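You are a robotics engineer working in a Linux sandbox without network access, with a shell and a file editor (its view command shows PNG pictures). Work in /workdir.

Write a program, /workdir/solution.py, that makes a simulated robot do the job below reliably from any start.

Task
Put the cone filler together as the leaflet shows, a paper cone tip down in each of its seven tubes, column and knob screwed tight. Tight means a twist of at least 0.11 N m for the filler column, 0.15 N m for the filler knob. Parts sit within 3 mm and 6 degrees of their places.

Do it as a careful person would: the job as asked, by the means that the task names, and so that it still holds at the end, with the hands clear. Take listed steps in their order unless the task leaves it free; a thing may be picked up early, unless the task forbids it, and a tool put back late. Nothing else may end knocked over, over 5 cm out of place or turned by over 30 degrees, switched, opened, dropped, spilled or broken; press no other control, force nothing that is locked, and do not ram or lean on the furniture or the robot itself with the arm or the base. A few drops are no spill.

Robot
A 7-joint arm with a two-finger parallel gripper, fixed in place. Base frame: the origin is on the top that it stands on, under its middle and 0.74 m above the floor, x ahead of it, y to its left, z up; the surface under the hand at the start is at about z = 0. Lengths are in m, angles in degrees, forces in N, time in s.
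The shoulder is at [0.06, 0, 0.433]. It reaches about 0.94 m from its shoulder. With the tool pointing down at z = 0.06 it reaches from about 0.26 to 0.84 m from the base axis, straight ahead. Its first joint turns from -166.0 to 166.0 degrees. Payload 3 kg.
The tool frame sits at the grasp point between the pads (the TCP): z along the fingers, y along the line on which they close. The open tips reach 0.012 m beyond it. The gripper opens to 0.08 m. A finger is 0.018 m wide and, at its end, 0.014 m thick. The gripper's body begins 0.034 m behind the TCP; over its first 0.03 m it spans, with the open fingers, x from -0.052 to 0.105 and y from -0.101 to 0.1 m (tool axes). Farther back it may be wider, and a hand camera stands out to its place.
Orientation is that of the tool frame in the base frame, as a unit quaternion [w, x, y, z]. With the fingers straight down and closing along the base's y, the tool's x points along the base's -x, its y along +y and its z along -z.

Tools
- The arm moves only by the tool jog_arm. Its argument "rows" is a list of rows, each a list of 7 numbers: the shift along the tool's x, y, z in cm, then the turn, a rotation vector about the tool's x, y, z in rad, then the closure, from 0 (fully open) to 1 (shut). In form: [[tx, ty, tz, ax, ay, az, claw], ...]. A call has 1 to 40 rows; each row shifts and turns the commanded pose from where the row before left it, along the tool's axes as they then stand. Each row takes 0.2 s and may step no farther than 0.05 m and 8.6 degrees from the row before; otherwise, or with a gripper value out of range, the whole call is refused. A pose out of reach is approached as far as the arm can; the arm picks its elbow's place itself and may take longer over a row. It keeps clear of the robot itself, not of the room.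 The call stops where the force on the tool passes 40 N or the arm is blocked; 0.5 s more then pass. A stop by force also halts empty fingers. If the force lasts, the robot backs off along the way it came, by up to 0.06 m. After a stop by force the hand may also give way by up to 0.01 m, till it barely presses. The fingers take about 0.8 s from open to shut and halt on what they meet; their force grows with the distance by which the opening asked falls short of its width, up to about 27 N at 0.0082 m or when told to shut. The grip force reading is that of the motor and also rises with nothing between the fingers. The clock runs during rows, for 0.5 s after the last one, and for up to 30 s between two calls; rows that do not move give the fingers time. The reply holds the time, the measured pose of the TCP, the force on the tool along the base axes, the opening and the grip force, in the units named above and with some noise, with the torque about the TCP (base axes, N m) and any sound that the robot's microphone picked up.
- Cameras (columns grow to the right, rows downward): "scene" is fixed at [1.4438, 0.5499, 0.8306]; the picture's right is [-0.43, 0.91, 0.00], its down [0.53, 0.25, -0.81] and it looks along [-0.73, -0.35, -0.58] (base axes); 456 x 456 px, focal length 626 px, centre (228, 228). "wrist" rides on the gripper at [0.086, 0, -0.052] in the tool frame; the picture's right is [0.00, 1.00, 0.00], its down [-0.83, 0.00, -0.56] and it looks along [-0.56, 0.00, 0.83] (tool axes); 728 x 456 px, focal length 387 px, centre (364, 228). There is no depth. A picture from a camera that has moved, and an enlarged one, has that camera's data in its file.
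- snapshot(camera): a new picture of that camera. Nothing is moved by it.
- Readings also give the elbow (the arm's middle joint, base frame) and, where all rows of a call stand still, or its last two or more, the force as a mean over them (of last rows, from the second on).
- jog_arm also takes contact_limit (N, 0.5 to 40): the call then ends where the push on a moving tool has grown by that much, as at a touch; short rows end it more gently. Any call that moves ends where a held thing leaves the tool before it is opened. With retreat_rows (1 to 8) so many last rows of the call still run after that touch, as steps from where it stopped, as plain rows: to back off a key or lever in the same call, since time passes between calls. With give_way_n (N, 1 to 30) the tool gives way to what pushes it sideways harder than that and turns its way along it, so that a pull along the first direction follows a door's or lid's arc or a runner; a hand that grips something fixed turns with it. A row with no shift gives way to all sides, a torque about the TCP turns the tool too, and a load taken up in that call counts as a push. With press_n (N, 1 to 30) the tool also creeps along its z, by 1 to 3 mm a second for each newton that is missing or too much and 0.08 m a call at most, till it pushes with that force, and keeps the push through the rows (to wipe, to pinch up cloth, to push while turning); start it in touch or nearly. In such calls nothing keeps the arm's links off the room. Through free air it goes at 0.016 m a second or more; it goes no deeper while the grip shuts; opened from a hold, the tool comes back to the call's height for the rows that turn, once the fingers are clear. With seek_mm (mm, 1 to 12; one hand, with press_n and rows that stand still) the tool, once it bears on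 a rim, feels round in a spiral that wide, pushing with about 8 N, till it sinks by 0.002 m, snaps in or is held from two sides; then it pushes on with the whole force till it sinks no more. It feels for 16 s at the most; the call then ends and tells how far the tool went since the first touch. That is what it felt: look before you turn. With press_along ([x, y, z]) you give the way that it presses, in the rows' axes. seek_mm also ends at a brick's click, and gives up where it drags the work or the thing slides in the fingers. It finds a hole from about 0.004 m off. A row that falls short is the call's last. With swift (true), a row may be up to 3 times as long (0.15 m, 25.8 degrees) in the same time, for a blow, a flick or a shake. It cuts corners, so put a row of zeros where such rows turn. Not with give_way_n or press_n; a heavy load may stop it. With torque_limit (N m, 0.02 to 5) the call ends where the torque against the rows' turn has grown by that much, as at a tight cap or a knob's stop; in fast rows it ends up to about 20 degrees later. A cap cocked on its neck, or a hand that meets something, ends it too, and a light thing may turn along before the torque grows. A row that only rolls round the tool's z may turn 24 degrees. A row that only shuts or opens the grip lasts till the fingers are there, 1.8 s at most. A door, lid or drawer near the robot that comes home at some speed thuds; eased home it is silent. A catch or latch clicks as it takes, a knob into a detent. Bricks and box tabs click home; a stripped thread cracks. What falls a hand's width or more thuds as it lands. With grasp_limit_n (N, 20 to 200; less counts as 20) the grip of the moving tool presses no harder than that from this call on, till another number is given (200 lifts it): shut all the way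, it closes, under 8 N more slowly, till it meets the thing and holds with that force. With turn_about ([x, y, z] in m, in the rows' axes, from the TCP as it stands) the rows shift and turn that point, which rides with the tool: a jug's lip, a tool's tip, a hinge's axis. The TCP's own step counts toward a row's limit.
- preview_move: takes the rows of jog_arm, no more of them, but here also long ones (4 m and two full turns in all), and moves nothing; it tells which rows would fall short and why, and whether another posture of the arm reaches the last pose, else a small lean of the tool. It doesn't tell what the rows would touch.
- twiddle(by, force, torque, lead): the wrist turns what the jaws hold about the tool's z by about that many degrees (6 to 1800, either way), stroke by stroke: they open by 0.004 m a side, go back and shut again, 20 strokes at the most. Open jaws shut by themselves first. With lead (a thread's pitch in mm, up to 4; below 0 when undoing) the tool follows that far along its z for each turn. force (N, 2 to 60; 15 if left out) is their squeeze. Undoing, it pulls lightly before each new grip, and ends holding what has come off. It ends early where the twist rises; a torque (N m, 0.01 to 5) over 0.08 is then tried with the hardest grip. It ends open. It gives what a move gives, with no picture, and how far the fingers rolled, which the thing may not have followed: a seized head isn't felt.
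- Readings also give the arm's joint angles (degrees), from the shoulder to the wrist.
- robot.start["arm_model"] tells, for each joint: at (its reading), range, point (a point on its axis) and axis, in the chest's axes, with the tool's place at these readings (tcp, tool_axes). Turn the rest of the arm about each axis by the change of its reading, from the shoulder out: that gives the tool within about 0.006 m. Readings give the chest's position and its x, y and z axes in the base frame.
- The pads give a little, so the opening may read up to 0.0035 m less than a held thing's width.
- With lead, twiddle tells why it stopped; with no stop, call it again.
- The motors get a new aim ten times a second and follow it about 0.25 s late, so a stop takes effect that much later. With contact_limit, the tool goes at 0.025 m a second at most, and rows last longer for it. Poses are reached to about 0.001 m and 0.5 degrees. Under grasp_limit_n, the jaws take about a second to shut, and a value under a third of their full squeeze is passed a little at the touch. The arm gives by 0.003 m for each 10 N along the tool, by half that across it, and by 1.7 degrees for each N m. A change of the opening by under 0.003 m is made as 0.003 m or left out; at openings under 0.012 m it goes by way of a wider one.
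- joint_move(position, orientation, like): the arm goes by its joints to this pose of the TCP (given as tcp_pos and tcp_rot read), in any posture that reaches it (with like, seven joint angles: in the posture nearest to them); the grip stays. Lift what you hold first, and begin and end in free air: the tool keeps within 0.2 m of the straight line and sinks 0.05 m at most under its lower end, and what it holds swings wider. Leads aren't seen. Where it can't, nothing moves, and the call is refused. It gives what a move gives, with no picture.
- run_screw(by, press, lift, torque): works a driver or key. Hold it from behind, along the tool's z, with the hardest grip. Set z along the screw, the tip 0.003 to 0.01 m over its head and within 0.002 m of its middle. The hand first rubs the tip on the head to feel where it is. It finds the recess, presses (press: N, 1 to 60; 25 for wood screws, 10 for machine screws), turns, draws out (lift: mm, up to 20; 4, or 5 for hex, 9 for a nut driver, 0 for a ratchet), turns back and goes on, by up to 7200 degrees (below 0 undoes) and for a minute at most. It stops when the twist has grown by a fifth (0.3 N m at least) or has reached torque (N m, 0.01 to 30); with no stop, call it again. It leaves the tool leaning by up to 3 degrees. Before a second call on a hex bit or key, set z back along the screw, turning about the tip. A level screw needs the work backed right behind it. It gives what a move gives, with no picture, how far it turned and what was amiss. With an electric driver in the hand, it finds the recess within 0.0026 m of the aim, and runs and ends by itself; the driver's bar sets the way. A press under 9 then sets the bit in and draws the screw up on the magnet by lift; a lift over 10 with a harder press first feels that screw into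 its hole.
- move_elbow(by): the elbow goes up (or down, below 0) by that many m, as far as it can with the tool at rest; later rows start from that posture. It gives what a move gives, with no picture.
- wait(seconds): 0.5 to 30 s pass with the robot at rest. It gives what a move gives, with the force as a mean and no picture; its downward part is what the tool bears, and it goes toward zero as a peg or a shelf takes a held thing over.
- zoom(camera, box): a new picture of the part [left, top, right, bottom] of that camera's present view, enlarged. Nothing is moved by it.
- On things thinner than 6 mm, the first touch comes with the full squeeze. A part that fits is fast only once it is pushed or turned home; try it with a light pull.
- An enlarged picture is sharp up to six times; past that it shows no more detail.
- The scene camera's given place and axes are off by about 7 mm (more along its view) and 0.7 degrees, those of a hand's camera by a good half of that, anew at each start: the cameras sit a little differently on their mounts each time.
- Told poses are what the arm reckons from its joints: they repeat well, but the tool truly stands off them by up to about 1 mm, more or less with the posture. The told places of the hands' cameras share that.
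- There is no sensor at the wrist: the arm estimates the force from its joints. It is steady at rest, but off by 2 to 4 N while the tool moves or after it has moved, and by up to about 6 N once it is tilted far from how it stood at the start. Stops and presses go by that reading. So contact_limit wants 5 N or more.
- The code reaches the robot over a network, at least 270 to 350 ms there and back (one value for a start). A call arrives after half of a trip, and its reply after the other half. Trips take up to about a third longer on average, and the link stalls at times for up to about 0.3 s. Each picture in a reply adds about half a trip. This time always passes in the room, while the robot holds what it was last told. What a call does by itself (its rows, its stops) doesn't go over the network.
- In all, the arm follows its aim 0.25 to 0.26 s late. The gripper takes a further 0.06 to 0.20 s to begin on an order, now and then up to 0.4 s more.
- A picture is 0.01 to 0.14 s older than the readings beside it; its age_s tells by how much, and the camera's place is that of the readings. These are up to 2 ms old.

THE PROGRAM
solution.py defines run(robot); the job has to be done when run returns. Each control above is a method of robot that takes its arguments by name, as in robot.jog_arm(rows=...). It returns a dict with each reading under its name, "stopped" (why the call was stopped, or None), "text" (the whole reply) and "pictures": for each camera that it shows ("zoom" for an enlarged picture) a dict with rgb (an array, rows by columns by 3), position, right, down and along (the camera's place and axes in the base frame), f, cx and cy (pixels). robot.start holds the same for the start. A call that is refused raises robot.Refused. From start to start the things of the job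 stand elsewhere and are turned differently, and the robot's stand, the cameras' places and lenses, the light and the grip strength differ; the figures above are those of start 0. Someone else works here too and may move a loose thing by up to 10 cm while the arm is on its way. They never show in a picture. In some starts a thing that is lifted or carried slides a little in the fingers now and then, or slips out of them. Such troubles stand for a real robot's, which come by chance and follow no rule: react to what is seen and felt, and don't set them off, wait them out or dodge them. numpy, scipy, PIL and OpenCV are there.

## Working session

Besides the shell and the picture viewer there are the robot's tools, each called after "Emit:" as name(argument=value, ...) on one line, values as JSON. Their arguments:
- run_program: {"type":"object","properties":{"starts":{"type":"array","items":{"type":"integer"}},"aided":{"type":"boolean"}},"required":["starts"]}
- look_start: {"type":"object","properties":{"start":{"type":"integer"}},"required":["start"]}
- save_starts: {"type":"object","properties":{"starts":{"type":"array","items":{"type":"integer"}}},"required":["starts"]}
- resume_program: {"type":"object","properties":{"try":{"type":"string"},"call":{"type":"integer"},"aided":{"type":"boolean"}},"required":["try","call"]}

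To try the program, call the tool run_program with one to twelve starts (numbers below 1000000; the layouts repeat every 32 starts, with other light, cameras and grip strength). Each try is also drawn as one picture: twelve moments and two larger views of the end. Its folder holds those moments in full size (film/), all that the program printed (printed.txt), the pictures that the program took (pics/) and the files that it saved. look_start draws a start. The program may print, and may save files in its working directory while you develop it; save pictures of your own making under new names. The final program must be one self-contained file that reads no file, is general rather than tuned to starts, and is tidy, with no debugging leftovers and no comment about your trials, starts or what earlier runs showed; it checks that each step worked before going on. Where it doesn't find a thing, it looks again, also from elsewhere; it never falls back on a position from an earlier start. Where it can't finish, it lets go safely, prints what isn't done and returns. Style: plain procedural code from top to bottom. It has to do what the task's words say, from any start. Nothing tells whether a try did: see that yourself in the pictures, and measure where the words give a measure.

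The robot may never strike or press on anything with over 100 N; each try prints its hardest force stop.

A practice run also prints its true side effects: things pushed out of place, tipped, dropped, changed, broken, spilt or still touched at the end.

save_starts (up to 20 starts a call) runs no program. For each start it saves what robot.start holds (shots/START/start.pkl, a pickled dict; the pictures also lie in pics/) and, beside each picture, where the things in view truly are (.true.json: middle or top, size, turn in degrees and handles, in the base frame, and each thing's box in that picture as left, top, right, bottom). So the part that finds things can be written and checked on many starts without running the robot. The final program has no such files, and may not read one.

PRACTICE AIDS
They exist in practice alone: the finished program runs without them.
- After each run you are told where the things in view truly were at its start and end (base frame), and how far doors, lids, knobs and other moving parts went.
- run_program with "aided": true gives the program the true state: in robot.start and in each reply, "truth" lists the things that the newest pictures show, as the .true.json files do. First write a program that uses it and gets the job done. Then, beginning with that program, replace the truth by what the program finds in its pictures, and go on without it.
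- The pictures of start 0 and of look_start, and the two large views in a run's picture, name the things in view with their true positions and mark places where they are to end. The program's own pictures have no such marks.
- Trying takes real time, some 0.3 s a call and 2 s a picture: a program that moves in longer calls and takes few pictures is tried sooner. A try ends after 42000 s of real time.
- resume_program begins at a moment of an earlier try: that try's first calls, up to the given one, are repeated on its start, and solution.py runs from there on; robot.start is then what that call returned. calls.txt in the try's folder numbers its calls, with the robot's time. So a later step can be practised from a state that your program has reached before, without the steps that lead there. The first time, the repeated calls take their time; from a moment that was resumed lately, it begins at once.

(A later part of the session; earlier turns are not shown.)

```bash
cd /workdir && cat src/75_pick.py src/80_place.py
```

```text
# ---------------------------------------------------------------- picking up

# Height of the grip over the part's foot, the part's width there, and the opening on the way in.
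GRIP = {'column': (0.0975, 0.014, 0.03), 'disc': (0.0185, 0.03, 0.045), 'tube': (0.1, 0.019, 0.028),
        'cone': (0.092, 0.0115, 0.022), 'dish': (0.0245, 0.03, 0.045), 'knob': (0.02, 0.031, 0.044)}
# Height of the part's foot when it is let go on the filler, and the opening that lets it go.
RELEASE = {'column': (0.028, 0.024), 'disc': (0.103, 0.04), 'tube': (0.016, 0.024),
           'cone': (0.045, 0.02), 'dish': (0.117, 0.04), 'knob': (0.15, 0.044)}
# How high the hand stops over a grip, and the foot of a part over the filler, before they sink straight down.
HOVER, OVER_FILLER = 0.07, 0.175
LEANS = (0, 7, 14, 21, 28, 35, -7, -14)
ENLARGE = {'disc': 1.0, 'dish': 1.0, 'column': 1.4, 'tube': 1.5, 'cone': 1.5, 'knob': 1.7}


def ranked_stances(points, place, opening, lean, depth=HOVER, headings=None, favourite=0):
    """Stances in which the tool sinks to a place by a depth, and their costs: the roomiest and easiest first."""
    radial, points = bearing(place - SHOULDER), around(points, place)
    headings = radial + np.arange(-180, 180, 12) if headings is None else headings
    stances = [np.array([*place, heading, lean]) for heading in headings]
    costs = [crowding(s, opening, points) + abs(wrap(s[3] - radial - favourite)) / (30 if favourite else 180) for s in stances]
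    options = [(costs[k] + descents(raised(stances[k], depth), depth)[1].min(initial=50), stances[k])
               for k in np.argsort(costs)[:8] if costs[k] < np.inf]
    return sorted(options, key=lambda option: option[0])


def seat_stances(job, part, seat, place, lean, headings=None):
    """Stances in which to let a part go at its seat. The column is in the way of those beside it only."""
    kind = part['kind']
    points = obstacles(job, [part] + ([] if kind in ('tube', 'cone') else parts_of(job, 'column', 'set')))
    height, opening = RELEASE[kind]
    return ranked_stances(points, place, opening, lean, OVER_FILLER - height, headings, 100 if kind in SCREWED else 0)


def grip_stances(job, part, seat):
    """Ways to take a part, with a lean that also suits its seat on the filler: the best first."""
    kind, options = part['kind'], []
    height, _, opening = GRIP[kind]
    points = obstacles(job, [part])
    for lean in LEANS + ((42, 49) if kind in ('tube', 'cone') else ()):
        ends = seat_stances(job, part, seat, flat(seat) + UP * (RELEASE[kind][0] + height), lean)
        lift = 0 if kind in SLIM else 0.007 * np.sin(np.radians(abs(lean)))
        slant = max(lean / 12, -lean / 3) * (1 if kind in ('tube', 'cone') else 3)
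        options += [(cost + ends[0][0] + slant, stance)
                    for cost, stance in ranked_stances(points, part['place'] + UP * (height + lift), opening, lean)[:5] if ends]
    options.sort(key=lambda option: option[0])
    log('grips', [(round(float(c), 1), s[3:].round().tolist()) for c, s in options[:3]])
    return [stance for _, stance in options]


def moved_with(stance, before, after):
    """A stance at a part, once that is elsewhere. It turns along with a lying part."""
    angle = wrap(bearing(after['frame'][:, 2]) - bearing(before['frame'][:, 2])) if is_lying(before) else 0
    return np.array([*(after['place'] + spin(angle) @ (stance[:3] - before['place'])), stance[3] + angle, stance[4]])


def sight(job, part, reach, earlier=()):
    """Looks for a part close to where it was, with the help of earlier views; returns the view.

    A lying knob shows the hand nothing but its round top, which says less than the views that found it.
    """
    kind = part['kind']
    if kind == 'knob' and is_lying(part):
        return None
    view = look(job) if is_lying(part) else look(job, part['place'] + UP * (GRIP[kind][0] * 0.8), ENLARGE[kind])
    score, place, frame = pin_down([view], part, reach)
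    if earlier and not is_lying(part) and gap(place, part['place']) < 0.003:
        _, place, frame = refine([view, *earlier], OUTLINE[kind], place, frame, 2e-5)
    log('sight', kind, round(float(score), 2), mm(place - part['place']), mm(place))
    if score < least_score(part) - (0.15 if earlier else 0) or gap(place, part['place']) > 0.04:
        raise Trouble(f'the {kind} is not where it was')
    part['place'], part['frame'] = place, frame
    return view


def shut_on(job, kind):
    """Closes the jaws on a part: on paper as lightly as they can, else with all their force."""
    width = set_jaws(job, 0, grasp_limit_n=20 if kind == 'cone' else 200)
    if not max(-0.006, -GRIP[kind][1] / 2) < width - GRIP[kind][1] < 0.003:
        set_jaws(job, GRIP[kind][2])
        raise Trouble(f'the jaws missed the {kind}')


def pick_up(job, part, stances):
    """Takes a part in the first of these stances that the arm gets to; returns that stance."""
    kind, before = part['kind'], dict(part)
    set_jaws(job, GRIP[kind][2])
    planned = next((stance for stance in stances[:6] if travel(job, raised(stance, HOVER), depth=HOVER)), None)
    if planned is None:
        raise Trouble(f'the {kind} is out of reach')
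    view = sight(job, part, 0.015)
    stance = raised(moved_with(planned, before, part), BULK[kind][-1][1] + 0.024 - GRIP[kind][0])
    move(job, stance[:3], tool_axes(stance))
    sight(job, part, 0.003, [view])
    stance = moved_with(planned, before, part)
    if not any(move(job, stance[:3], tool_axes(stance), step=0.004, contact_limit=8) for _ in range(2)):
        raise Trouble(f'the hand met something on its way down to the {kind}')
    shut_on(job, kind)
    job['fixed'] = np.vstack([job['fixed'], *(pillar(*cylinder) for cylinder in holder(part))])
    part.update(state='held', knocked=is_lying(part), offset=job['axes'].T @ (part['place'] - job['place']) * [1, 0, 1],
                turn=job['axes'].T @ part['frame'])
    job['held'] = part
    move(job, job['aim'][0] + UP * 0.035, step=0.01)
    return stance


def hand_view(view, kind):
    """A view given in the tool's frame, where a held part stands still. Slim parts show in front of the fingers."""
    place, axes = view['tool']
    fingers = [] if kind in SLIM else [(cloud - place) @ axes for cloud in view['blind']]
    return make_view(view, (view['eye'] - place) @ axes, axes.T @ view['axes'], fingers)


def lean_in_hand(frame):
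    """The hand's lean at which a part with this frame in the hand is upright."""
    return np.degrees(np.arctan2(frame[0, 2], -frame[2, 2]))


def likeliest_hold(views, held):
    """Tries how the held part may have slid or pivoted; returns the offset and turn that suit the views best.

    A part that slid looks much like one that pivoted, which it seldom does unless it met something.
    """
    coarse, whole = [shrink(view, np.zeros(3), 0.0005) for view in views], HELD_OUTLINE[held['kind']]
    outline = whole[~whole[:, 6:].any(1)]
    best = (match(coarse, outline, held['offset'], held['turn'])[0] + 0.1, held['offset'], held['turn'])
    hangs = held['kind'] in ('tube', 'cone') and not held['knocked']
    sideways = [0.0] if hangs else np.arange(-0.008, 0.0081, 0.001)
    aside, along = (a.ravel() for a in np.meshgrid(sideways, np.arange(-0.02, 0.04, 0.0005)))
    for pitch in [0.0] if hangs else np.arange(-24, 24.1, 0.75):
        frame = tip(pitch) @ held['turn']
        offsets = tip(pitch) @ held['offset'] + np.outer(aside, np.cross([0, 1, 0], frame[:, 2])) - np.outer(along, frame[:, 2])
        doubt = abs(aside) * 10 + abs(pitch) * 0.003 + (0 if held['knocked'] else 0.12 * (abs(pitch) > 1) + 0.06 * (along < -0.002))
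        scores = match(coarse, outline, offsets, frame) - doubt
        if scores.max() > best[0] and lean_in_hand(frame) < 52:
            best = (scores.max(), offsets[scores.argmax()], frame)
    return search(coarse, whole, *best[1:])[1:]


def fit_hold(views, kind, offset, frame):
    """Fits a near guess of the held part's offset and turn to the views: score, offset, turn."""
    def pose(v):
        return v[:3] + turn(v[3:6]) @ offset, turn(v[3:6]) @ frame @ spin(v[6])

    spread = [0.0003, 0.0003, 0.0005] + ([0.002] * 3 if kind == 'knob' else [0.005, 0.008, 0.005]) + [3]
    numbers, _ = fit_edges(lambda v: [(view, HELD_OUTLINE[kind], *pose(v)) for view in views], np.zeros(7), spread)
    return match([shrink(view, np.zeros(3), 0.0005) for view in views], HELD_OUTLINE[kind], *pose(numbers))[0], *pose(numbers)


def check_hold(job):
    """Looks how the part lies in the fingers, twice if it seems to have moved; returns the view past it."""
    held, view = job['held'], look(job)
    views = [hand_view(view, held['kind'])]
    offset, frame = likeliest_hold(views, held)
    if np.linalg.norm(offset - held['offset']) > 0.0025:
        rise(job, 0.04)
        view = look(job)
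        views.append(hand_view(view, held['kind']))
        offset, frame = likeliest_hold(views, held)
    score, offset, frame = fit_hold(views, held['kind'], offset, frame)
    log('held', held['kind'], len(views), 'score %.2f' % score, 'moved', mm(offset - held['offset']), 'turned', np.degrees(Rotation.from_matrix(frame @ held['turn'].T).as_rotvec()).round(1), 'offset', mm(offset), 'SLID' * int(np.linalg.norm(offset - held['offset']) > 0.0025))
    held.update(offset=offset, turn=frame, knocked=False)
    return past_held(job, view)


# ---------------------------------------------------------------- putting in

# The twist that the screws are given, and the least that they then have to stand.
TWIST = {'column': (0.16, 0.125), 'knob': (0.22, 0.17)}
LEAD = 0.00125


def holding(job, foot, heading):
    """The tool's pose that has the held part upright with its foot at a place."""
    axes = tool_axes([0, 0, 0, heading, lean_in_hand(job['held']['turn'])])
    axes = turn(np.cross(axes @ job['held']['turn'][:, 2], UP)) @ axes
    return foot - axes @ job['held']['offset'], axes


def lined_up(job, frame):
    """The headings at which the held part's holes lie over those of a frame."""
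    axes = holding(job, np.zeros(3), 0)[1]
    return bearing(frame[:, 0]) - bearing(axes @ job['held']['turn'][:, 0]) + np.arange(7) * PITCH


def carry(job, seat, frame, failed):
    """Brings the held part upright over a seat, by choice not at a heading that has failed; returns the hand's heading."""
    part, height = job['held'], RELEASE[job['held']['kind']][0]
    place = flat(seat) + UP * holding(job, UP * height, 0)[0][2]
    options = seat_stances(job, part, seat, place, lean_in_hand(part['turn']), None if frame is None else lined_up(job, frame))
    options.sort(key=lambda option: option[0] + 5 * sum(abs(wrap(option[1][3] - other)) < 20 for other in failed))
    log('ends', [(round(float(c), 1), s[3:].round().tolist()) for c, s in options[:3]])
    for _, stance in options[:4]:
        if travel(job, stance_of(*holding(job, flat(seat) + UP * OVER_FILLER, stance[3])), depth=OVER_FILLER - height):
            return stance[3]
    raise Trouble(f"the {part['kind']} could not be brought to the filler")


def steer(job, foot, heading, step=0.003):
    """Takes the held part's foot to a place, aiming off by as much as the arm lags sideways."""
    lag = flat(held_pose(job, job['aim'])[0] - held_pose(job)[0])
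    return move(job, *holding(job, foot + lag, heading), step=step, contact_limit=6)


def lower(job, foot, heading, step=0.003):
    """Lowers the held part until its foot is at a place or it meets something twice; tells whether it got there."""
    if not steer(job, foot, heading, step):
        rise(job, 0.002)
        steer(job, foot, heading, step)
    log('lowered', mm(held_pose(job)[0] - foot))
    return held_pose(job)[0][2] < foot[2] + 0.002


def feel_in(job):
    """Feels round with the held part for the hole under it."""
    take_readings(job, job['robot'].jog_arm(rows=[[0] * 6 + [job['claw']]] * 3, press_n=7, seek_mm=4,
                                            press_along=(job['axes'].T @ -UP).tolist()))


def sink(job, foot, heading, step=0.003):
    """Lowers the held part into a hole, and feels for it if it meets the rim; tells whether it went in."""
    arrived = lower(job, foot, heading, step)
    if arrived or job['held']['kind'] == 'cone':
        return arrived
    feel_in(job)
    reached = held_pose(job)[0]
    log('FELT', mm(reached - foot))
    return reached[2] < foot[2] + 0.002 or lower(job, flat(reached) + UP * foot[2], heading, step)


def find_mouth(job, view, kind, seat):
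    """Where this view puts the way in to a seat, and the seat itself."""
    base = job['base']
    if kind in ('disc', 'dish'):
        outline = np.vstack([OUTLINE['base'][:40], lifted(OUTLINE['disc'][:40], SEAT['disc'])][:1 + (kind == 'dish')])
        shown = inside(view, trace(view, outline, base['place'][None], LEVEL)[0]).mean()
        score = search([shrink(view, seat, 0.001)], outline, grid(base['place'], 0.002, 0.0005))[0] * 0.6 / np.clip(shown, 0.01, 0.6)
        log('filler seen', round(shown, 2), round(score, 2))
        if shown > 0.1 and score < 0.3:
            raise Trouble('the filler is not where it was')
        return flat(seat), flat(seat)
    mark = {'column': 'base', 'tube': 'disc', 'cone': 'tube', 'knob': 'dish'}[kind]
    guess = flat(seat if kind == 'cone' else base['place']) + UP * SEAT[mark]
    if lean_in_hand(job['held']['turn']) < -35:
        return flat(seat), flat(seat)
    score, place, frame = locate([view], OUTLINE[mark], guess, 0.005, 0.0007)
    log('mouth', mark, round(score, 2), mm(place - guess), round(wrap(bearing(frame[:, 0]) - bearing(base['frame'][:, 0]), PITCH), 1))
    if score < (0.25 if mark == 'disc' else 0.45):
        raise Trouble('the filler is not where it was')
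    seat = flat(seat + place - guess)
    mouths = flat(place) + HOLES @ frame.T
    return mouths[gap(mouths, seat).argmin()] if kind == 'tube' else seat, seat


def set_on_thread(job, axis, heading):
    """Lowers the held column or knob onto its stud and starts its thread; tells whether it went on.

    The thread pulls the part true with a jerk as it takes, so the hand is centred first.
    """
    kind = job['held']['kind']
    lower(job, axis + UP * SEAT[kind], heading, 0.002)
    if kind == 'knob' or held_pose(job)[0][2] > RELEASE[kind][0] + 0.0025:
        feel_in(job)
    foot = held_pose(job)[0]
    log('FOOT', mm(foot - axis))
    if not -0.005 < foot[2] - RELEASE[kind][0] < 0.0025 or (kind == 'column' and gap(foot, axis) > 0.002):
        return False
    for _ in range(3):
        steer(job, foot if kind == 'knob' else axis + UP * foot[2], heading)
    log('settled', mm(held_pose(job)[0] - axis))
    down = job['axes'].T @ -UP
    rows = [[*(down * 0.004), *(down * 0.07), job['claw']]] * 20
    take_readings(job, job['robot'].jog_arm(rows=np.array(rows).tolist(), turn_about=job['held']['offset'].tolist()))
    return True


def set_in(job, mouth, seat, heading):
    """Lowers the held part through a mouth to where it is let go; tells whether it got there."""
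    kind = job['held']['kind']
    for height in (0.008, 0.003):
        steer(job, mouth + UP * (MOUTH[kind] + height), heading, 0.01)
    if kind in SCREWED:
        return set_on_thread(job, mouth, heading)
    if not sink(job, mouth + UP * (MOUTH[kind] - 0.01), heading):
        return False
    if kind == 'tube':
        lower(job, seat + UP * (BASE_TOP + 0.005), heading, 0.005)
    return sink(job, (seat if kind in SLIM else flat(held_pose(job)[0])) + UP * RELEASE[kind][0], heading, 0.004)


def put_in(job, seat):
    """Brings the held part to its seat and sets it in; returns the hand's heading."""
    part, kind = job['held'], job['held']['kind']
    frame, failed = job['base']['frame'] if kind in ('disc', 'dish') else None, []
    for _ in range(4):
        offset, heading = part['offset'], carry(job, seat, frame, failed)
        for height in {'column': (0.08, 0.047), 'tube': (0.14, 0.08), 'cone': (0.135,)}.get(kind, (OVER_FILLER,)):
            if height < OVER_FILLER and not lower(job, flat(seat) + UP * height, heading, 0.01):
                part['knocked'] = True
                rise(job, 0.02)
            mouth, seat = find_mouth(job, check_hold(job), kind, seat)
            if np.linalg.norm(part['offset'] - offset) > 0.004:
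                break
        else:
            if frame is not None:
                heading += min(wrap(lined_up(job, frame) - heading), key=abs)
            if set_in(job, mouth, seat, heading):
                return heading
            log('NOT IN')
            failed.append(heading)
            part['knocked'] = True
            rise(job, MOUTH[kind] + 0.015 - held_pose(job)[0][2])
    raise Trouble(f'the {kind} would not go in')


def let_go(job, state, opening):
    part = job['held']
    part['place'], part['frame'] = held_pose(job)
    part['state'], job['held'] = state, None
    set_jaws(job, opening)
    return part


def stands_twist(job, twist):
    """Takes hold and turns on; tells whether the twist rose that high."""
    opening = job['reply']['gripper_width']
    set_jaws(job, 0)
    reply = job['robot'].jog_arm(rows=[[0, 0, 0, 0, 0, 0.035, 1]] * 25, torque_limit=twist)
    take_readings(job, reply)
    set_jaws(job, opening)
    return 'torque' in str(reply['stopped']) or 'twist' in str(reply['stopped'])


def unwind(job, place, heading):
    """Turns the open hand back, against the sense of screwing in, and brings it down to a place."""
    now = stance_of(*job['aim'])[3]
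    for share in (0.5, 1.0):
        move(job, place + UP * 0.002, tool_axes([0, 0, 0, now + share * ((heading - now + 60) % 360 - 60), 0]))
    move(job, place, contact_limit=8)


def screw_down(job, part, heading):
    """Turns a part that stands on its thread until it is tight."""
    kind, foot = part['kind'], part['place'].copy()
    wanted, least = TWIST[kind]
    unwind(job, foot + UP * GRIP[kind][0], heading)
    for _ in range(7):
        to_go = (foot[2] - SEAT[kind]) / LEAD * 360
        reply = job['robot'].twiddle(by=float(np.clip(to_go + 200, 450, 900)), force=60, torque=wanted, lead=LEAD * 1000)
        take_readings(job, reply)
        job['claw'] = 1 - reply['gripper_width'] / 0.08
        foot[2] = max(SEAT[kind], foot[2] - reply['fingers rolled'] / 360 * LEAD)
        unwind(job, foot + UP * GRIP[kind][0], heading)
        if (reply['stopped'] or foot[2] == SEAT[kind]) and stands_twist(job, least):
            job['tight'].add(kind)
            return
    raise Trouble(f'the {kind} did not come tight')


def check_seat(job, part, seat):
    """Draws the hand up and looks whether the part sits in its seat."""
    kind = part['kind']
    rise(job, 0.05 if kind in SLIM else 0.07)
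    view = look(job, seat + UP * BULK[kind][-1][1] * 0.9, ENLARGE[kind])
    outline = OUTLINE[kind][:28] if kind == 'cone' else OUTLINE[kind]
    score, place, frame = locate([view], outline, seat, 0.005, 0.0003 if kind == 'cone' else 0.002)
    log('SEATED', kind, round(score, 2), mm(place - seat), round(wrap(bearing(frame[:, 0]) - bearing(job['base']['frame'][:, 0]), PITCH), 1))
    if score < IN_PLACE[kind] - 0.07 or gap(place, seat) > 0.005 or abs(place - seat)[2] > 0.004:
        lose(job, part, 'does not seem to sit right')
    part['place'] = seat
    if kind == 'column':
        score, place, frame = locate([look(job)], OUTLINE['base'], job['base']['place'], 0.005)
        log('base', round(score, 2), mm(place - job['base']['place']), round(wrap(bearing(frame[:, 0]) - bearing(job['base']['frame'][:, 0]), PITCH), 1))
        job['base'].update(place=place, frame=frame)
```

```bash
cd /workdir && cat src/85_stray.py src/90_run.py dev/dbg.py; python3 dev/mk.py y1; ls runs | tail -15
```

```text
# ---------------------------------------------------------------- setting down and taking up again

# How far from its foot a lying part is taken to raise it, and the most that the hand can lean at the knob.
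TOP_GRIP = {'column': 0.083, 'tube': 0.094, 'cone': 0.094, 'knob': 0.0185}
KNOB_LEANS = (-22, 42)


def cheapest(options, limit=200):
    """The stances of a list of costs and stances, the best first, without those that would hit something."""
    log('cheapest', [(round(float(c), 1), s.round(2).tolist()) for c, s in sorted(options, key=lambda option: option[0])[:2]])
    return [stance for cost, stance in sorted(options, key=lambda option: option[0]) if cost < limit]


def set_down(job):
    """Stands the held part on the table: a slim one on a free spot, any other where it was."""
    part, points = job['held'], obstacles(job)
    kind, height = part['kind'], holding(job, np.zeros(3), 0)[0][2]
    options = [option for spot in (job['spots'] if kind in SLIM else [flat(part['place'])])
               for option in ranked_stances(points, spot + UP * height, GRIP[kind][2], lean_in_hand(part['turn']))[:2]]
    for stance in cheapest(options)[:6]:
        if travel(job, stance_of(*holding(job, flat(stance[:3]) + UP * 0.06, stance[3]))):
            check_hold(job)
            for height, step in ((0.008, 0.01), (0.0005, 0.002)):
                steer(job, flat(stance[:3]) + UP * height, stance[3], step)
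            let_go(job, 'stray', GRIP[kind][2])
            stand_up(part)
            rise(job, 0.05)
            return
    raise Trouble(f'no place was found to set the {kind} down')


def stand_up(part):
    """Notes that a part which was let go has settled upright on the table."""
    part.update(place=flat(middle_of(part)), frame=spin(bearing(part['frame'][:, 0])))


def lay_down(job, options):
    """Lets the held part go in the best of these stances."""
    kind = job['held']['kind']
    for stance in cheapest(options)[:6]:
        if travel(job, raised(stance, 0.04)):
            move(job, stance[:3] + UP * 0.0005, step=0.004, contact_limit=8)
            let_go(job, 'stray', GRIP[kind][2] + 0.01)
            rise(job, 0.04)
            return
    raise Trouble(f'no place was found to lay the {kind}')


def grips_across(points, part, alongs, postures):
    """Costs and stances that take a lying part this far from its foot, with the fingers just clear of the table."""
    options, points = [], around(points, part['place'])
    for along, (flip, lean) in itertools.product(alongs, postures):
        height = 0.0015 + 0.012 * np.cos(np.radians(lean)) + 0.009 * abs(np.sin(np.radians(lean)))
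        stance = np.array([*(part['place'] + part['frame'][:, 2] * along)[:2], height, bearing(part['frame'][:, 2]) + flip, lean])
        options.append((crowding(stance, GRIP[part['kind']][2], points) + min(least_strain(raised(stance, 0.07)), 50), stance))
    return options


def grips_to_raise(points, part):
    """Grips near the top of a lying part, leaning so far that the hand can then bring it upright."""
    postures = [(0, 30), (0, 35), (0, 40)] if part['kind'] in SLIM else [(0, KNOB_LEANS[1]), (180, KNOB_LEANS[0])]
    return grips_across(points, part, [TOP_GRIP[part['kind']]], postures)


def lay_elsewhere(job, part):
    """Takes a lying part wherever there is room for it, and lays it where and how it is easier to raise."""
    kind, points, options = part['kind'], obstacles(job, [part]), []
    alongs = [0.055, 0.07, 0.085] if kind in SLIM else [TOP_GRIP[kind]]
    stance = pick_up(job, part, cheapest(grips_across(points, part, alongs, itertools.product((0, 180), (0, 15, 30, -15)))))
    for free, swing in itertools.product(job['spots'], map(spin, range(0, 360, 30))):
        laid = {**part, 'place': free + swing @ (part['place'] - flat(middle_of(part))), 'frame': swing @ part['frame']}
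        near = around(points, free)
        end = moved_with(stance, part, laid)
        room = min(gap(near, middle).min(initial=1.0) - radius for middle, radius, _ in footprint(laid))
        cost = min(cost for cost, _ in grips_to_raise(near, laid)) + crowding(end, 0.04, near) + 50 * np.exp(-room / 0.01)
        options.append((cost, end))
    lay_down(job, options)


def raise_part(job, part):
    """Takes up a lying part. A cone stays in the hand; a tube or the column is stood up, the knob tipped onto its foot."""
    if not cheapest(grips_to_raise(obstacles(job, [part]), part), 30):
        lay_elsewhere(job, part)
    points = obstacles(job, [part])
    stance = pick_up(job, part, cheapest(grips_to_raise(points, part)))
    if part['kind'] == 'knob':
        lean = sum(KNOB_LEANS) - stance[4]
        lay_down(job, [option for spot in job['spots'] for option in ranked_stances(points, spot + UP * 0.023, 0.054, lean)[:2]])
        stand_up(part)
    elif part['kind'] != 'cone':
        set_down(job)


def fetch(job, kind, seat):
    """Gets a part into the hand: strays first, unless the job is stuck."""
    strays, loose = parts_of(job, kind, 'stray'), parts_of(job, kind, 'loose')
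    free = (strays or loose) if job['stalled'] < 2 else (loose or strays)
    if not free:
        raise Trouble(f'no {kind} was found')
    part = min(free, key=lambda part: abs(gap(part['place'], SHOULDER) - 0.5))
    if is_lying(part):
        raise_part(job, part)
    if not job['held']:
        pick_up(job, part, grip_stances(job, part, seat))


# ---------------------------------------------------------------- the job

# Setbacks in a row, with no step gained, after which the job is given up.
PATIENCE = 6


def fit_part(job, kind, hole):
    seat = seat_of(job, kind, hole)
    if job['held'] and job['held']['kind'] != kind:
        set_down(job)
    if not job['held']:
        fetch(job, kind, seat)
    job['tight'].discard(kind)
    heading = put_in(job, seat)
    part = let_go(job, 'set', RELEASE[kind][1])
    part['hole'] = hole
    if kind in SCREWED:
        screw_down(job, part, heading)
    check_seat(job, part, seat)


def retighten(job, part):
    """Goes back to a column or knob that is on its thread but not tight."""
    kind, seat = part['kind'], seat_of(job, part['kind'], None)
    set_jaws(job, RELEASE[kind][1])
    for _, stance in seat_stances(job, part, seat, part['place'] + UP * GRIP[kind][0], 0)[:4]:
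        if travel(job, raised(stance, 0.06)):
            screw_down(job, part, stance[3])
            check_seat(job, part, seat)
            return
    raise Trouble(f'the {kind} is out of reach')


def assemble(job):
    """Does, in order, those steps that are still open. Tubes and cones are looked over before the dish hides them."""
    for k, (kind, hole) in enumerate(STEPS):
        if kind == 'dish' and not job['covered']:
            review_filler(job, job['base']['place'])
            job['covered'] = all(is_set(job, *step) for step in STEPS[:k])
            if not job['covered']:
                raise Trouble('a tube or a cone is missing from the filler')
        if not is_set(job, kind, hole):
            fit_part(job, kind, hole)
        elif kind in SCREWED and kind not in job['tight']:
            retighten(job, part_in(job, kind))


def recover(job):
    """Readies the hand to look round. A part stays in it, unless it is large or was in it at the last setback too."""
    held = job['held']
    if not held:
        set_jaws(job, max(0.024, job['reply']['gripper_width']))
    elif held['kind'] in ('disc', 'dish') or held is job['kept']:
        set_down(job)
    job['kept'] = job['held']


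def withdraw(job):
    """Lets go of what is still in the hand, as low as it can, and takes the hand clear."""
    if job['held']:
        with contextlib.suppress(Trouble):
            set_down(job)
    if job['held']:
        job['held'] = None
        move(job, flat(job['aim'][0]) + UP * 0.02, step=0.01, contact_limit=6)
    set_jaws(job, max(0.03, job['reply']['gripper_width']))
    for stance in way_up(stance_of(*job['aim']), 0.3)[1:]:
        move(job, stance[:3])


def open_steps(job):
    return [kind if hole is None else f'{kind} {hole + 1}' for kind, hole in STEPS
            if not is_set(job, kind, hole) or (kind in SCREWED and kind not in job['tight'])]


def run(robot):
    job = {'robot': robot, 'claw': 0.0, 'mount': np.zeros(6), 'fixed': robot_stand(), 'spots': [], 'barred': [],
           'base': None, 'parts': [], 'racks': {'tube': [], 'cone': []}, 'held': None, 'kept': None, 'tight': set(),
           'covered': False, 'setbacks': 0, 'stalled': 0}
    take_readings(job, robot.start)
    fewest = len(STEPS)
    while open_steps(job) and job['stalled'] < PATIENCE:
        try:
            recover(job)
            survey(job)
            assemble(job)
        except (Trouble, robot.Refused) as trouble:
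            print(f'Setback: {trouble}')
            job['setbacks'] += 1
        job['stalled'] = 1 if len(open_steps(job)) < fewest else job['stalled'] + 1
        fewest = min(fewest, len(open_steps(job)))
    withdraw(job)
    print('Not done: ' + ', '.join(open_steps(job)) if open_steps(job) else 'The cone filler is put together.')


import pickle as _pk, time as _time, base64 as _b64, zlib as _zl
_N = [0]; _CALLS = [0]; _T0 = _time.process_time()
np.set_printoptions(precision=4, suppress=True, linewidth=200)
def log(*a):
    with open('log.txt', 'a') as f: print(*a, file=f)
def keep(view, name, **more):
    d = {k: view[k] for k in ('rgb', 'eye', 'axes', 'f', 'cx', 'cy', 'tool', 'blind') if k in view}
    d.update(more)
    _pk.dump(d, open('%03d_%s.pkl' % (_N[0], name), 'wb')); _N[0] += 1
def mm(v): return np.round(np.asarray(v) * 1000, 1).tolist()
class _Counted:
    def __init__(s, r): s.last = ''; s.truth = None; s._r = r; s.start = r.start; s.Refused = r.Refused
    def __getattr__(s, n):
        f = getattr(s._r, n)
        def g(**k):
            try: r = f(**k)
            except s._r.Refused as e:
                log('  REFUSED', n, str(e)[:150]); raise
            _CALLS[0] += 1; s.last = n
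            if r.get('pictures'): s.truth = r.get('truth')
            if n in ('twiddle',) or k.get('seek_mm') or 'ound' in r['text'] or 'heard' in r['text']: log('  TEXT', n, ' | '.join(l for l in r['text'].split('\n') if l.split(':')[0] not in ('clock','tcp_pos','tcp_rot','contact_force','moment','gripper_width','finger_force','joint angles','elbow','chest position','chest axes')))
            return r
        return g
def mark(job, name):
    d = {k: v for k, v in job.items() if k != 'robot'}
    d['reply'] = {k: v for k, v in d['reply'].items() if k != 'pictures'}
    _pk.dump((d, _CALLS[0], {k: job['robot'].start['pictures']['wrist'][k] for k in ('f', 'cx', 'cy')}), open('mark_%s.pkl' % name, 'wb')); log('MARK', name, _CALLS[0], 'cpu %.0f' % (_time.process_time() - _T0))
def restore(robot):
    job, _CALLS[0], lens = _pk.loads(_zl.decompress(_b64.b64decode(_STATE)))
    job['robot'] = _Counted(robot); job['robot'].start = {'pictures': {'wrist': lens}}
    for k, v in dict(barred=[], stalled=0, spots=[], racks={'tube': [], 'cone': []}, kept=None, covered=False, setbacks=0, tight={p['kind'] for p in job['parts'] if p['state'] == 'set'}).items(): job.setdefault(k, v)
    for p in job['parts']:
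        if p['state'] == 'set' and 'hole' not in p:
            p['hole'] = None if p['kind'] not in ('tube', 'cone') else int(np.argmin([gap(p['place'], seat_of(job, 'tube', k)) for k in range(7)]))
    return job
_take = take_readings
def take_readings(job, reply, aim=None):
    r = reply
    try: ok = _take(job, reply, aim)
    except Trouble:
        log('  #%d LOST t%.0f' % (_CALLS[0], r['clock']), mm(job['place']), r['gripper_width'], r['stopped']); raise
    log('  #%d %s t%.0f' % (_CALLS[0], getattr(job['robot'], 'last', '')[:4], r['clock']), np.round(stance_of(job['place'], job['axes']) * [1000, 1000, 1000, 1, 1], 1).tolist(), 'q', np.round(r['joint angles']).astype(int).tolist(), 'F', r['contact_force'], 'M', r['moment'], 'w', r['gripper_width'], r['finger_force'], '' if ok else 'NOT', r['stopped'] or '')
    return ok
_look = look
def look(job, *a, **k):
    v = _look(job, *a, **k); log('  look', _N[0]); tr = job['robot'].truth; keep(v, 'look', parts=job.get('parts'), mount=job['mount'], truth=tr)
    if tr and job['held']:
        th = tr['things'] if isinstance(tr, dict) else tr
        foot, frame = held_pose(job); mid = foot + frame[:, 2] * BULK[job['held']['kind']][-1][1] / 2
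        t = min(th, key=lambda t: np.linalg.norm(np.array(t.get('centre', [9, 9, 9])) - mid))
        d = (np.array(t['centre']) - mid)
        log('  true', t['name'], mm(job['axes'].T @ d), 'tilt', t.get('tilt'), 'OFF' * int(np.linalg.norm(d) > 0.0028))
    return v
050_start67
050_start71
051_start46
056_start106
056_start110
056_start129
056_start139
056_start141
056_start143
056_start164
056_start168
056_start174
056_start46
056_start70
056_start72
```

```bash
cd /workdir/dev && cat t.py && python3 t.py "[12,13,67,68,69,70,92]"
```

```text
from lib import *
fs=sorted(glob.glob('/workdir/runs/056_start168/*look.pkl'))
ims=[]
for i in eval(sys.argv[1]):
    v=load(fs[i]); p=np.array([0.1935,-0.8293,0.006])
    print(i,search([shrink(v,p,0.001)],OUTLINE['tube'],grid(p,0.002,0.0005))[:2], colour_share([v],'yellow',grid(flat(p)+UP*0.022,0.02,0.004)).mean(), colour_share([v],'table',grid(flat(p),0.016,0.004)).mean())
    ims.append(overlay(v,[(OUTLINE['tube'][::3],p,LEVEL)]))
fs=sorted(glob.glob('/workdir/runs/056_start139/*look.pkl'))
v=load(fs[74]); ims.append(overlay(v,[(OUTLINE['cone'][::2],[0.2688,-0.2501,0.006],LEVEL)])); ims.append(v['rgb'])
show(ims,3,0.8)
12 (np.float64(0.5676241715883632), array([ 0.194 , -0.8293,  0.006 ])) 0.4245863522731519 0.0
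13 (np.float64(0.4844388339635968), array([ 0.1935, -0.8293,  0.006 ])) 0.4308976837717377 0.0
67 (np.float64(0.5692139863390107), array([ 0.195 , -0.8298,  0.006 ])) 0.7190963237755772 0.0
68 (np.float64(0.4997843790715695), array([ 0.1935, -0.8293,  0.006 ])) 0.6624154016341852 0.0
69 (np.float64(0.6132973020684815), array([ 0.1945, -0.8308,  0.006 ])) 0.7227523764211774 0.0
70 (np.float64(0.5000572501657989), array([ 0.193 , -0.8293,  0.006 ])) 0.6614549816235309 0.0
92 (np.float64(0.5520089001585812), array([ 0.195 , -0.8298,  0.006 ])) 0.7182327528416275 0.0
```

View /workdir/tmp/m.png

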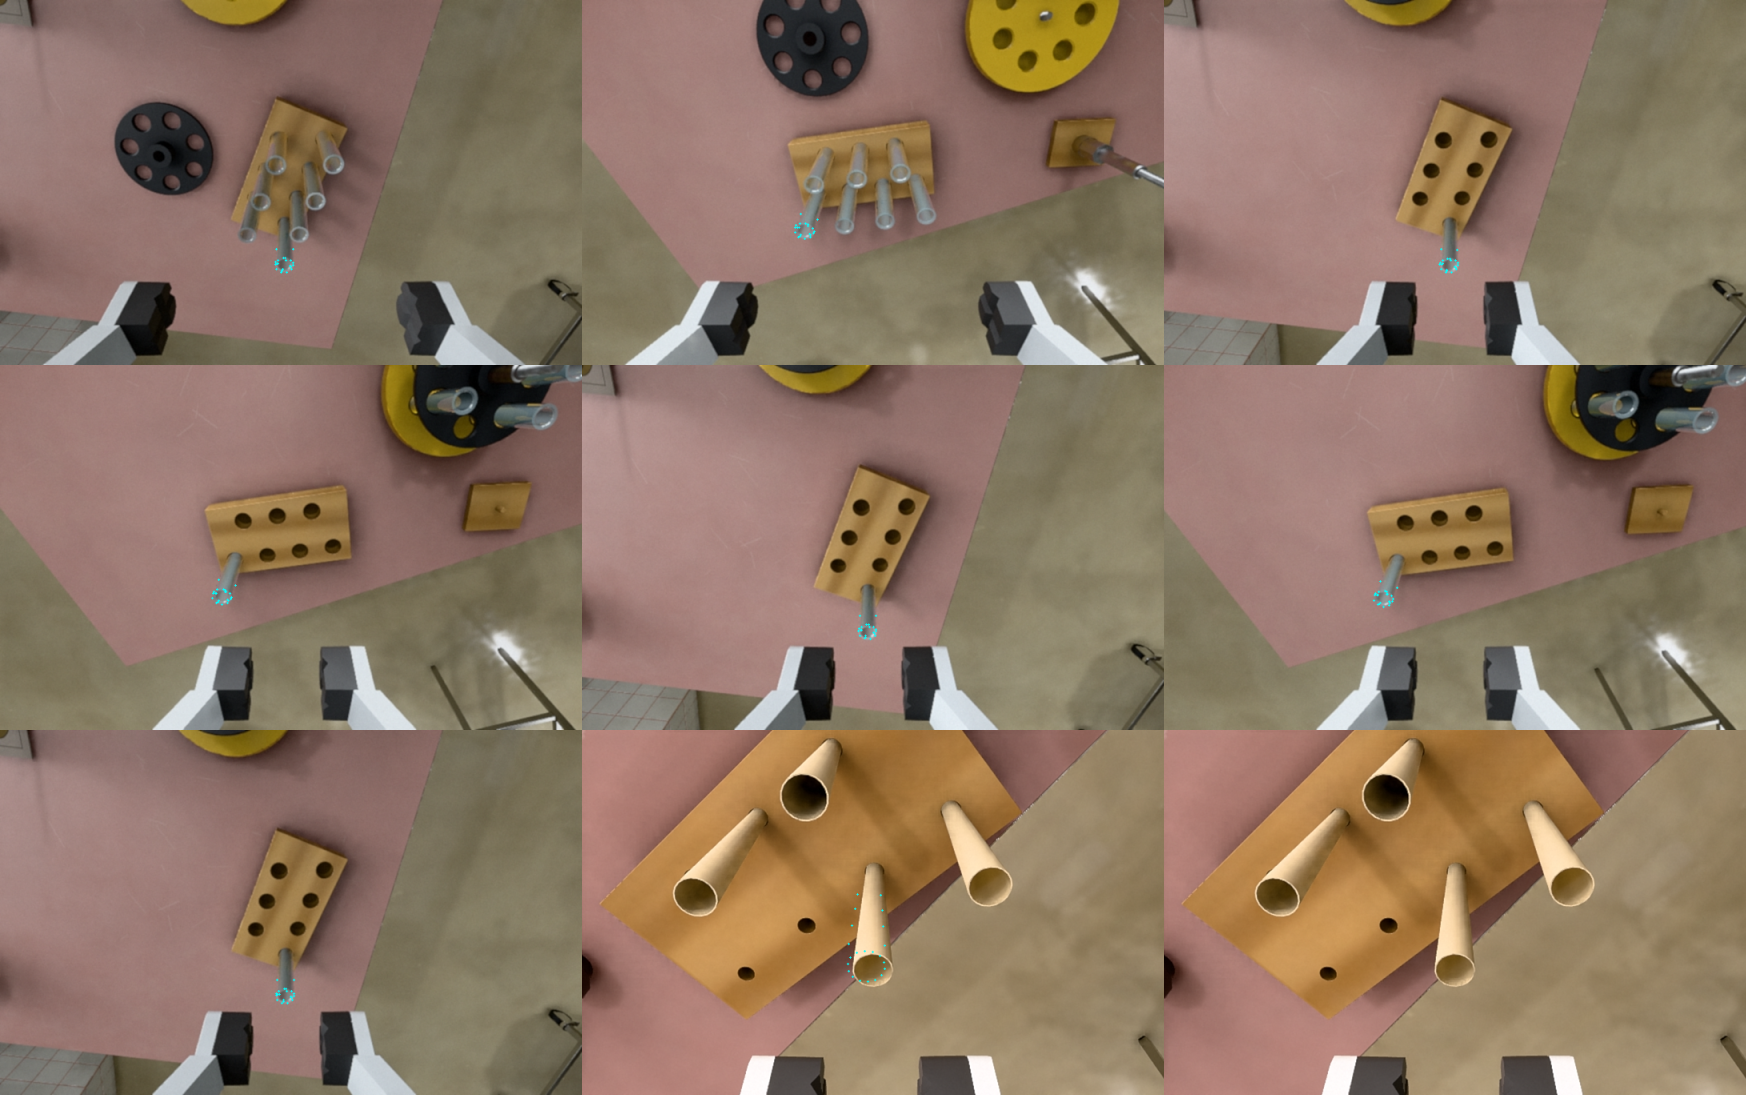

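```bash
cd /workdir && grep -E "^(tube|cone) \[" runs/056_start168/log.txt | cut -c1-200; echo; grep -n -B8 -A3 "TROUBLE" runs/056_start139/log.txt | cut -c1-220; echo; for r in runs/056_*; do echo $r; grep -E "^(tube|cone) \[" $r/log.txt | sed 's/\] \[\[.*//' | cut -c1-160; done
```

```text
tube [0.63, 0.6, 0.58, 0.58, 0.57, 0.53, 0.39, 0.33] [[202.7, -787.9, 6.0], [220.8, -705.9, 6.0], [160.1, -757.3, 6.0], [168.1, -716.6, 6.0], [150.1, -798.6, 6.0], [211.4, -746.6, 6.0], [194.8, -828.5
cone [0.65, 0.65, 0.62, 0.59, 0.53, 0.35, 0.32, 0.31, 0.3] [[148.1, -312.6, 6.0], [140.1, -270.6, 6.0], [200.8, -326.6, 6.0], [193.5, -282.6, 6.0], [192.1, -825.2, 6.0], [186.7, -243.3, 6.0], [-143.9,
tube [0.74, 0.72, 0.7, 0.68, 0.68, 0.64, 0.3, 0.18] [[220.3, -705.5, 6.0], [211.6, -746.9, 6.0], [166.9, -715.5, 6.0], [202.2, -787.5, 6.0], [158.3, -756.9, 6.0], [148.9, -797.5, 6.0], [167.6, -784.9,
cone [0.77, 0.76, 0.73, 0.7, 0.69, 0.67, 0.67] [[134.7, -230.7, 6.0], [187.3, -243.4, 6.0], [200.7, -326.8, 6.0], [194.7, -285.5, 6.0], [148.0, -314.1, 6.0], [181.4, -202.1, 6.0], [141.4, -272.1, 6.0]
tube [0.45] [[184.4, -748.6, 6.0]]
cone [0.58, 0.56, 0.53, 0.53, 0.52, 0.51, 0.51, 0.5, 0.35, 0.34, 0.29, 0.29] [[135.0, -229.3, 6.0], [193.7, -283.4, 6.0], [191.7, -826.7, 6.0], [201.8, -325.3, 6.0], [141.8, -271.4, 6.0], [181.8, -201
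tube [0.39, 0.38, 0.35, 0.29] [[153.4, -753.6, 6.0]]
tube [0.41, 0.39, 0.35, 0.3] [[166.4, -690.6, 6.0]]
cone [0.8, 0.76, 0.73, 0.71, 0.7, 0.7, 0.69] [[201.1, -326.5, 6.0], [147.7, -313.8, 6.0], [135.0, -230.5, 6.0], [195.0, -285.8, 6.0], [181.0, -201.8, 6.0], [141.0, -272.5, 6.0], [189.1, -243.1, 6.0]]
tube [0.5] [[194.4, -830.0, 6.0]]
cone [0.39, 0.37, 0.37, 0.35, 0.34, 0.33, 0.32, 0.31, 0.29, 0.28, 0.26] [[-195.6, -306.0, 6.0], [148.4, -311.3, 6.0], [-144.3, -418.0, 6.0], [193.1, -332.0, 6.0], [-139.6, -390.7, 6.0], [-254.3, -206.
tube [0.51, 0.41, 0.38, 0.34, 0.3] [[194.1, -829.6, 6.0]]
tube [0.65, 0.46, 0.45, 0.44, 0.43, 0.43, 0.34] [[193.1, -829.3, 6.0]]
cone [0.75, 0.75, 0.74, 0.73, 0.71, 0.68, 0.66, 0.22] [[135.3, -230.4, 6.0], [200.7, -326.4, 6.0], [148.0, -313.7, 6.0], [181.2, -201.7, 6.0], [189.4, -244.4, 6.0], [196.0, -285.0, 6.0], [142.0, -271.

580-STEP cone 3
581-grips [(5.6, [-50.0, 7.0]), (5.8, [-50.0, 14.0]), (5.9, [-62.0, 7.0])]
582-  #332 jog_ t659 [7.0, -410.2, 187.9, -193.5, 6.9] q [-95, 8, -2, 153, 22, 19, 76] F [-0.6, -0.9, -1.4] M [0.22, -0.08, 0.04] w 0.0201 0.0  
583-way 7.1 0.2 29.4
584-  #333 join t662 [270.8, -248.5, 197.9, -49.5, 6.9] q [-50, -3, 0, 165, 0, 25, 0] F [0.0, -0.3, -0.8] M [-0.03, 0.0, 0.12] w 0.0201 0.0  
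585-  #334 join t663 [271.0, -249.4, 168.4, -49.8, 7.0] q [-50, 4, 0, 164, 0, 19, 0] F [0.9, 0.1, 0.9] M [-0.08, 0.12, 0.16] w 0.0201 0.0  
586-  look 74
587-sight cone 0.45 [-2.0, -0.8, -0.0] [268.8, -250.1, 6.0]
588:TROUBLE the cone is not where it was
589-MARK trouble335 335 cpu 46
590-  #336 jog_ t665 [270.7, -249.2, 168.1, -49.8, 6.9] q [-50, 4, 0, 164, 0, 19, 0] F [0.9, 0.2, 0.9] M [-0.06, 0.1, 0.15] w 0.0243 0.0  
591-way 8.3 0.475 40.8

runs/056_start106
tube [0.75, 0.71, 0.68, 0.62, 0.62, 0.59, 0.36
cone [0.71, 0.65, 0.6, 0.47, 0.36, 0.32, 0.3
tube [0.77, 0.75, 0.74, 0.73, 0.72, 0.7, 0.68, 0.25, 0.23, 0.18
cone [0.83, 0.81, 0.8, 0.78, 0.78, 0.77, 0.76
runs/056_start110
tube [0.71, 0.7, 0.68, 0.68, 0.61, 0.58, 0.4
cone [0.76, 0.75, 0.73, 0.72, 0.68, 0.36, 0.35, 0.35, 0.32
tube [0.83, 0.82, 0.8, 0.79, 0.77, 0.76, 0.73, 0.28, 0.25, 0.21
cone [0.86, 0.86, 0.8, 0.8, 0.77, 0.76, 0.72, 0.24, 0.22
runs/056_start129
tube [0.7, 0.7, 0.69, 0.69, 0.68, 0.61, 0.61
cone [0.8, 0.78, 0.73, 0.73, 0.71, 0.65, 0.35, 0.34, 0.28
tube [0.85, 0.83, 0.8, 0.79, 0.76, 0.74, 0.7, 0.32, 0.28, 0.25, 0.16
cone [0.89, 0.87, 0.82, 0.82, 0.79, 0.77, 0.76
runs/056_start139
tube [0.76, 0.71, 0.67, 0.66, 0.64, 0.6, 0.47
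cone [0.75, 0.74, 0.7, 0.67, 0.65, 0.63, 0.55, 0.46, 0.33, 0.32, 0.31
tube [0.82, 0.82, 0.8, 0.77, 0.76, 0.7, 0.66, 0.24, 0.23, 0.19
cone [0.85, 0.84, 0.83, 0.81, 0.81, 0.74, 0.74, 0.21, 0.17
cone [0.69, 0.61, 0.61, 0.53, 0.44, 0.41, 0.39, 0.34, 0.34, 0.33
cone [0.84, 0.8, 0.76, 0.75, 0.21
runs/056_start141
tube [0.79, 0.71, 0.71, 0.64, 0.35, 0.32, 0.3
cone [0.71, 0.66, 0.65, 0.62, 0.48, 0.45, 0.4, 0.36, 0.35, 0.33
tube [0.84, 0.81, 0.81, 0.79, 0.76, 0.72, 0.68, 0.23, 0.23, 0.21, 0.21
cone [0.85, 0.82, 0.82, 0.81, 0.81, 0.81, 0.76
runs/056_start143
tube [0.72, 0.71, 0.7, 0.67, 0.33
cone [0.69, 0.69, 0.67, 0.61, 0.61, 0.4, 0.38, 0.36, 0.34, 0.3
tube [0.78, 0.78, 0.78, 0.77, 0.77, 0.72, 0.71, 0.24, 0.21, 0.19, 0.17
cone [0.8, 0.78, 0.73, 0.73, 0.72, 0.7, 0.66
tube [0.57, 0.43, 0.37
cone [0.62, 0.55, 0.54, 0.54, 0.54, 0.52, 0.49, 0.42, 0.34, 0.3, 0.28
tube [0.77, 0.66, 0.49, 0.48, 0.45, 0.44, 0.42, 0.38, 0.31
cone [0.89, 0.88, 0.81, 0.76, 0.73, 0.7
tube [0.47
cone [0.7, 0.66, 0.47, 0.45, 0.37, 0.35, 0.33, 0.32, 0.31
tube [0.7, 0.36, 0.36, 0.36, 0.29, 0.27, 0.24
cone [0.81, 0.79, 0.79, 0.79, 0.76, 0.74, 0.7, 0.35
runs/056_start164
tube [0.78, 0.77, 0.77, 0.75, 0.74, 0.74, 0.67, 0.33
cone [0.72, 0.68, 0.66, 0.6, 0.57, 0.43, 0.4, 0.38, 0.38, 0.37
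tube [0.85, 0.84, 0.84, 0.8, 0.8, 0.79, 0.78, 0.28
cone [0.85, 0.83, 0.8, 0.78, 0.74, 0.7, 0.66
runs/056_start168
tube [0.63, 0.6, 0.58, 0.58, 0.57, 0.53, 0.39, 0.33
cone [0.65, 0.65, 0.62, 0.59, 0.53, 0.35, 0.32, 0.31, 0.3
tube [0.74, 0.72, 0.7, 0.68, 0.68, 0.64, 0.3, 0.18
cone [0.77, 0.76, 0.73, 0.7, 0.69, 0.67, 0.67
tube [0.45
cone [0.58, 0.56, 0.53, 0.53, 0.52, 0.51, 0.51, 0.5, 0.35, 0.34, 0.29, 0.29
tube [0.39, 0.38, 0.35, 0.29
tube [0.41, 0.39, 0.35, 0.3
cone [0.8, 0.76, 0.73, 0.71, 0.7, 0.7, 0.69
tube [0.5
cone [0.39, 0.37, 0.37, 0.35, 0.34, 0.33, 0.32, 0.31, 0.29, 0.28, 0.26
tube [0.51, 0.41, 0.38, 0.34, 0.3
tube [0.65, 0.46, 0.45, 0.44, 0.43, 0.43, 0.34
cone [0.75, 0.75, 0.74, 0.73, 0.71, 0.68, 0.66, 0.22
runs/056_start174
tube [0.61, 0.56, 0.54, 0.53, 0.45, 0.44, 0.33, 0.32, 0.29
cone [0.71, 0.7, 0.7, 0.65, 0.61, 0.5, 0.48, 0.42, 0.35, 0.31, 0.31, 0.28
tube [0.74, 0.7, 0.69, 0.68, 0.68, 0.64, 0.57, 0.23, 0.22, 0.21, 0.18
cone [0.85, 0.85, 0.84, 0.81, 0.79, 0.78, 0.77, 0.18, 0.17, 0.17
runs/056_start46
tube [0.72, 0.7, 0.69, 0.67, 0.66, 0.61, 0.36, 0.35
cone [0.81, 0.79, 0.79, 0.76, 0.75, 0.39, 0.36, 0.33, 0.32, 0.3
tube [0.83, 0.81, 0.8, 0.8, 0.79, 0.76, 0.75, 0.25, 0.23, 0.2, 0.2
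cone [0.88, 0.86, 0.83, 0.82, 0.8, 0.8, 0.77, 0.2
tube [0.67, 0.63, 0.62, 0.62, 0.61, 0.43, 0.4, 0.34, 0.33
cone [0.77, 0.74, 0.73, 0.72, 0.67, 0.67, 0.59, 0.36, 0.34, 0.33, 0.32
tube [0.85, 0.83, 0.82, 0.81, 0.8, 0.78, 0.76, 0.28, 0.26, 0.25, 0.23, 0.19, 0.18
cone [0.87, 0.86, 0.85, 0.85, 0.82, 0.78, 0.75, 0.23, 0.2
tube [0.76
cone [0.79, 0.74, 0.53, 0.4, 0.38, 0.34, 0.31, 0.31, 0.3, 0.28
tube [0.75, 0.38, 0.37, 0.33, 0.26, 0.26, 0.2
cone [0.88, 0.86, 0.81, 0.8, 0.79, 0.79, 0.78, 0.25, 0.21
runs/056_start70
tube [0.75, 0.7, 0.69, 0.69, 0.68, 0.68, 0.61, 0.45
cone [0.79, 0.73, 0.51, 0.47, 0.43, 0.39, 0.37, 0.36, 0.35, 0.33, 0.33, 0.3
tube [0.84, 0.84, 0.83, 0.82, 0.81, 0.8, 0.77, 0.28
cone [0.88, 0.87, 0.86, 0.81, 0.78, 0.78, 0.76, 0.23
runs/056_start72
tube [0.68, 0.66, 0.64, 0.64, 0.62, 0.61, 0.59, 0.35, 0.29
cone [0.65, 0.59, 0.55, 0.53, 0.38, 0.35, 0.34, 0.34, 0.31, 0.3, 0.29
tube [0.85, 0.84, 0.82, 0.82, 0.81, 0.79, 0.77, 0.28, 0.18
cone [0.83, 0.82, 0.79, 0.79, 0.78, 0.77, 0.73
tube [0.64, 0.63, 0.62, 0.6, 0.59, 0.58, 0.51, 0.36, 0.34
cone [0.53, 0.52, 0.5, 0.5, 0.49, 0.48, 0.47, 0.3, 0.27
tube [0.85, 0.83, 0.83, 0.81, 0.8, 0.8, 0.77, 0.25, 0.19
cone [0.85, 0.84, 0.83, 0.8, 0.78, 0.77, 0.74, 0.26, 0.19
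tube [0.7, 0.68, 0.66, 0.66, 0.62, 0.61, 0.6, 0.27, 0.26, 0.25, 0.23
cone [0.34, 0.34, 0.34, 0.33, 0.31
tube [0.86, 0.82, 0.81, 0.81, 0.81, 0.81, 0.76, 0.26, 0.19
cone [0.82, 0.82, 0.79, 0.76, 0.75, 0.72, 0.7, 0.26, 0.21
tube [0.61, 0.61, 0.59, 0.58, 0.55, 0.55, 0.35, 0.3, 0.3
cone [0.58, 0.56, 0.52, 0.38, 0.36, 0.36, 0.35, 0.34, 0.32, 0.28
tube [0.8, 0.78, 0.78, 0.77, 0.76, 0.76, 0.71, 0.26, 0.23
cone [0.85, 0.83, 0.82, 0.79, 0.78, 0.77, 0.73, 0.23
tube [0.69, 0.68, 0.65, 0.64, 0.61, 0.6, 0.54, 0.33, 0.33
cone [0.53, 0.5, 0.49, 0.47, 0.46, 0.45, 0.45, 0.29
tube [0.86, 0.85, 0.84, 0.83, 0.82, 0.81, 0.79, 0.27, 0.19
cone [0.81, 0.81, 0.81, 0.8, 0.78, 0.74, 0.72, 0.33
tube [0.69, 0.67, 0.65, 0.61, 0.6, 0.6, 0.6, 0.27, 0.26, 0.26, 0.25
cone [0.36, 0.33, 0.33, 0.32, 0.32, 0.28, 0.28
tube [0.86, 0.84, 0.83, 0.83, 0.81, 0.81, 0.77, 0.29, 0.19
cone [0.85, 0.85, 0.85, 0.81, 0.77, 0.75, 0.7, 0.29, 0.2
```

```bash
cd /workdir && sed -i "s/'racks': {'tube': \[\], 'cone': \[\]}/'racks': {'cone': [], 'tube': []}/" src/90_run.py && grep -n racks src/90_run.py && python3 dev/mk.py y1 && python3 -c "import ast;ast.parse(open('solution.py').read())"
```

```text
80:           'base': None, 'parts': [], 'racks': {'cone': [], 'tube': []}, 'held': None, 'kept': None, 'tight': set(),
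```

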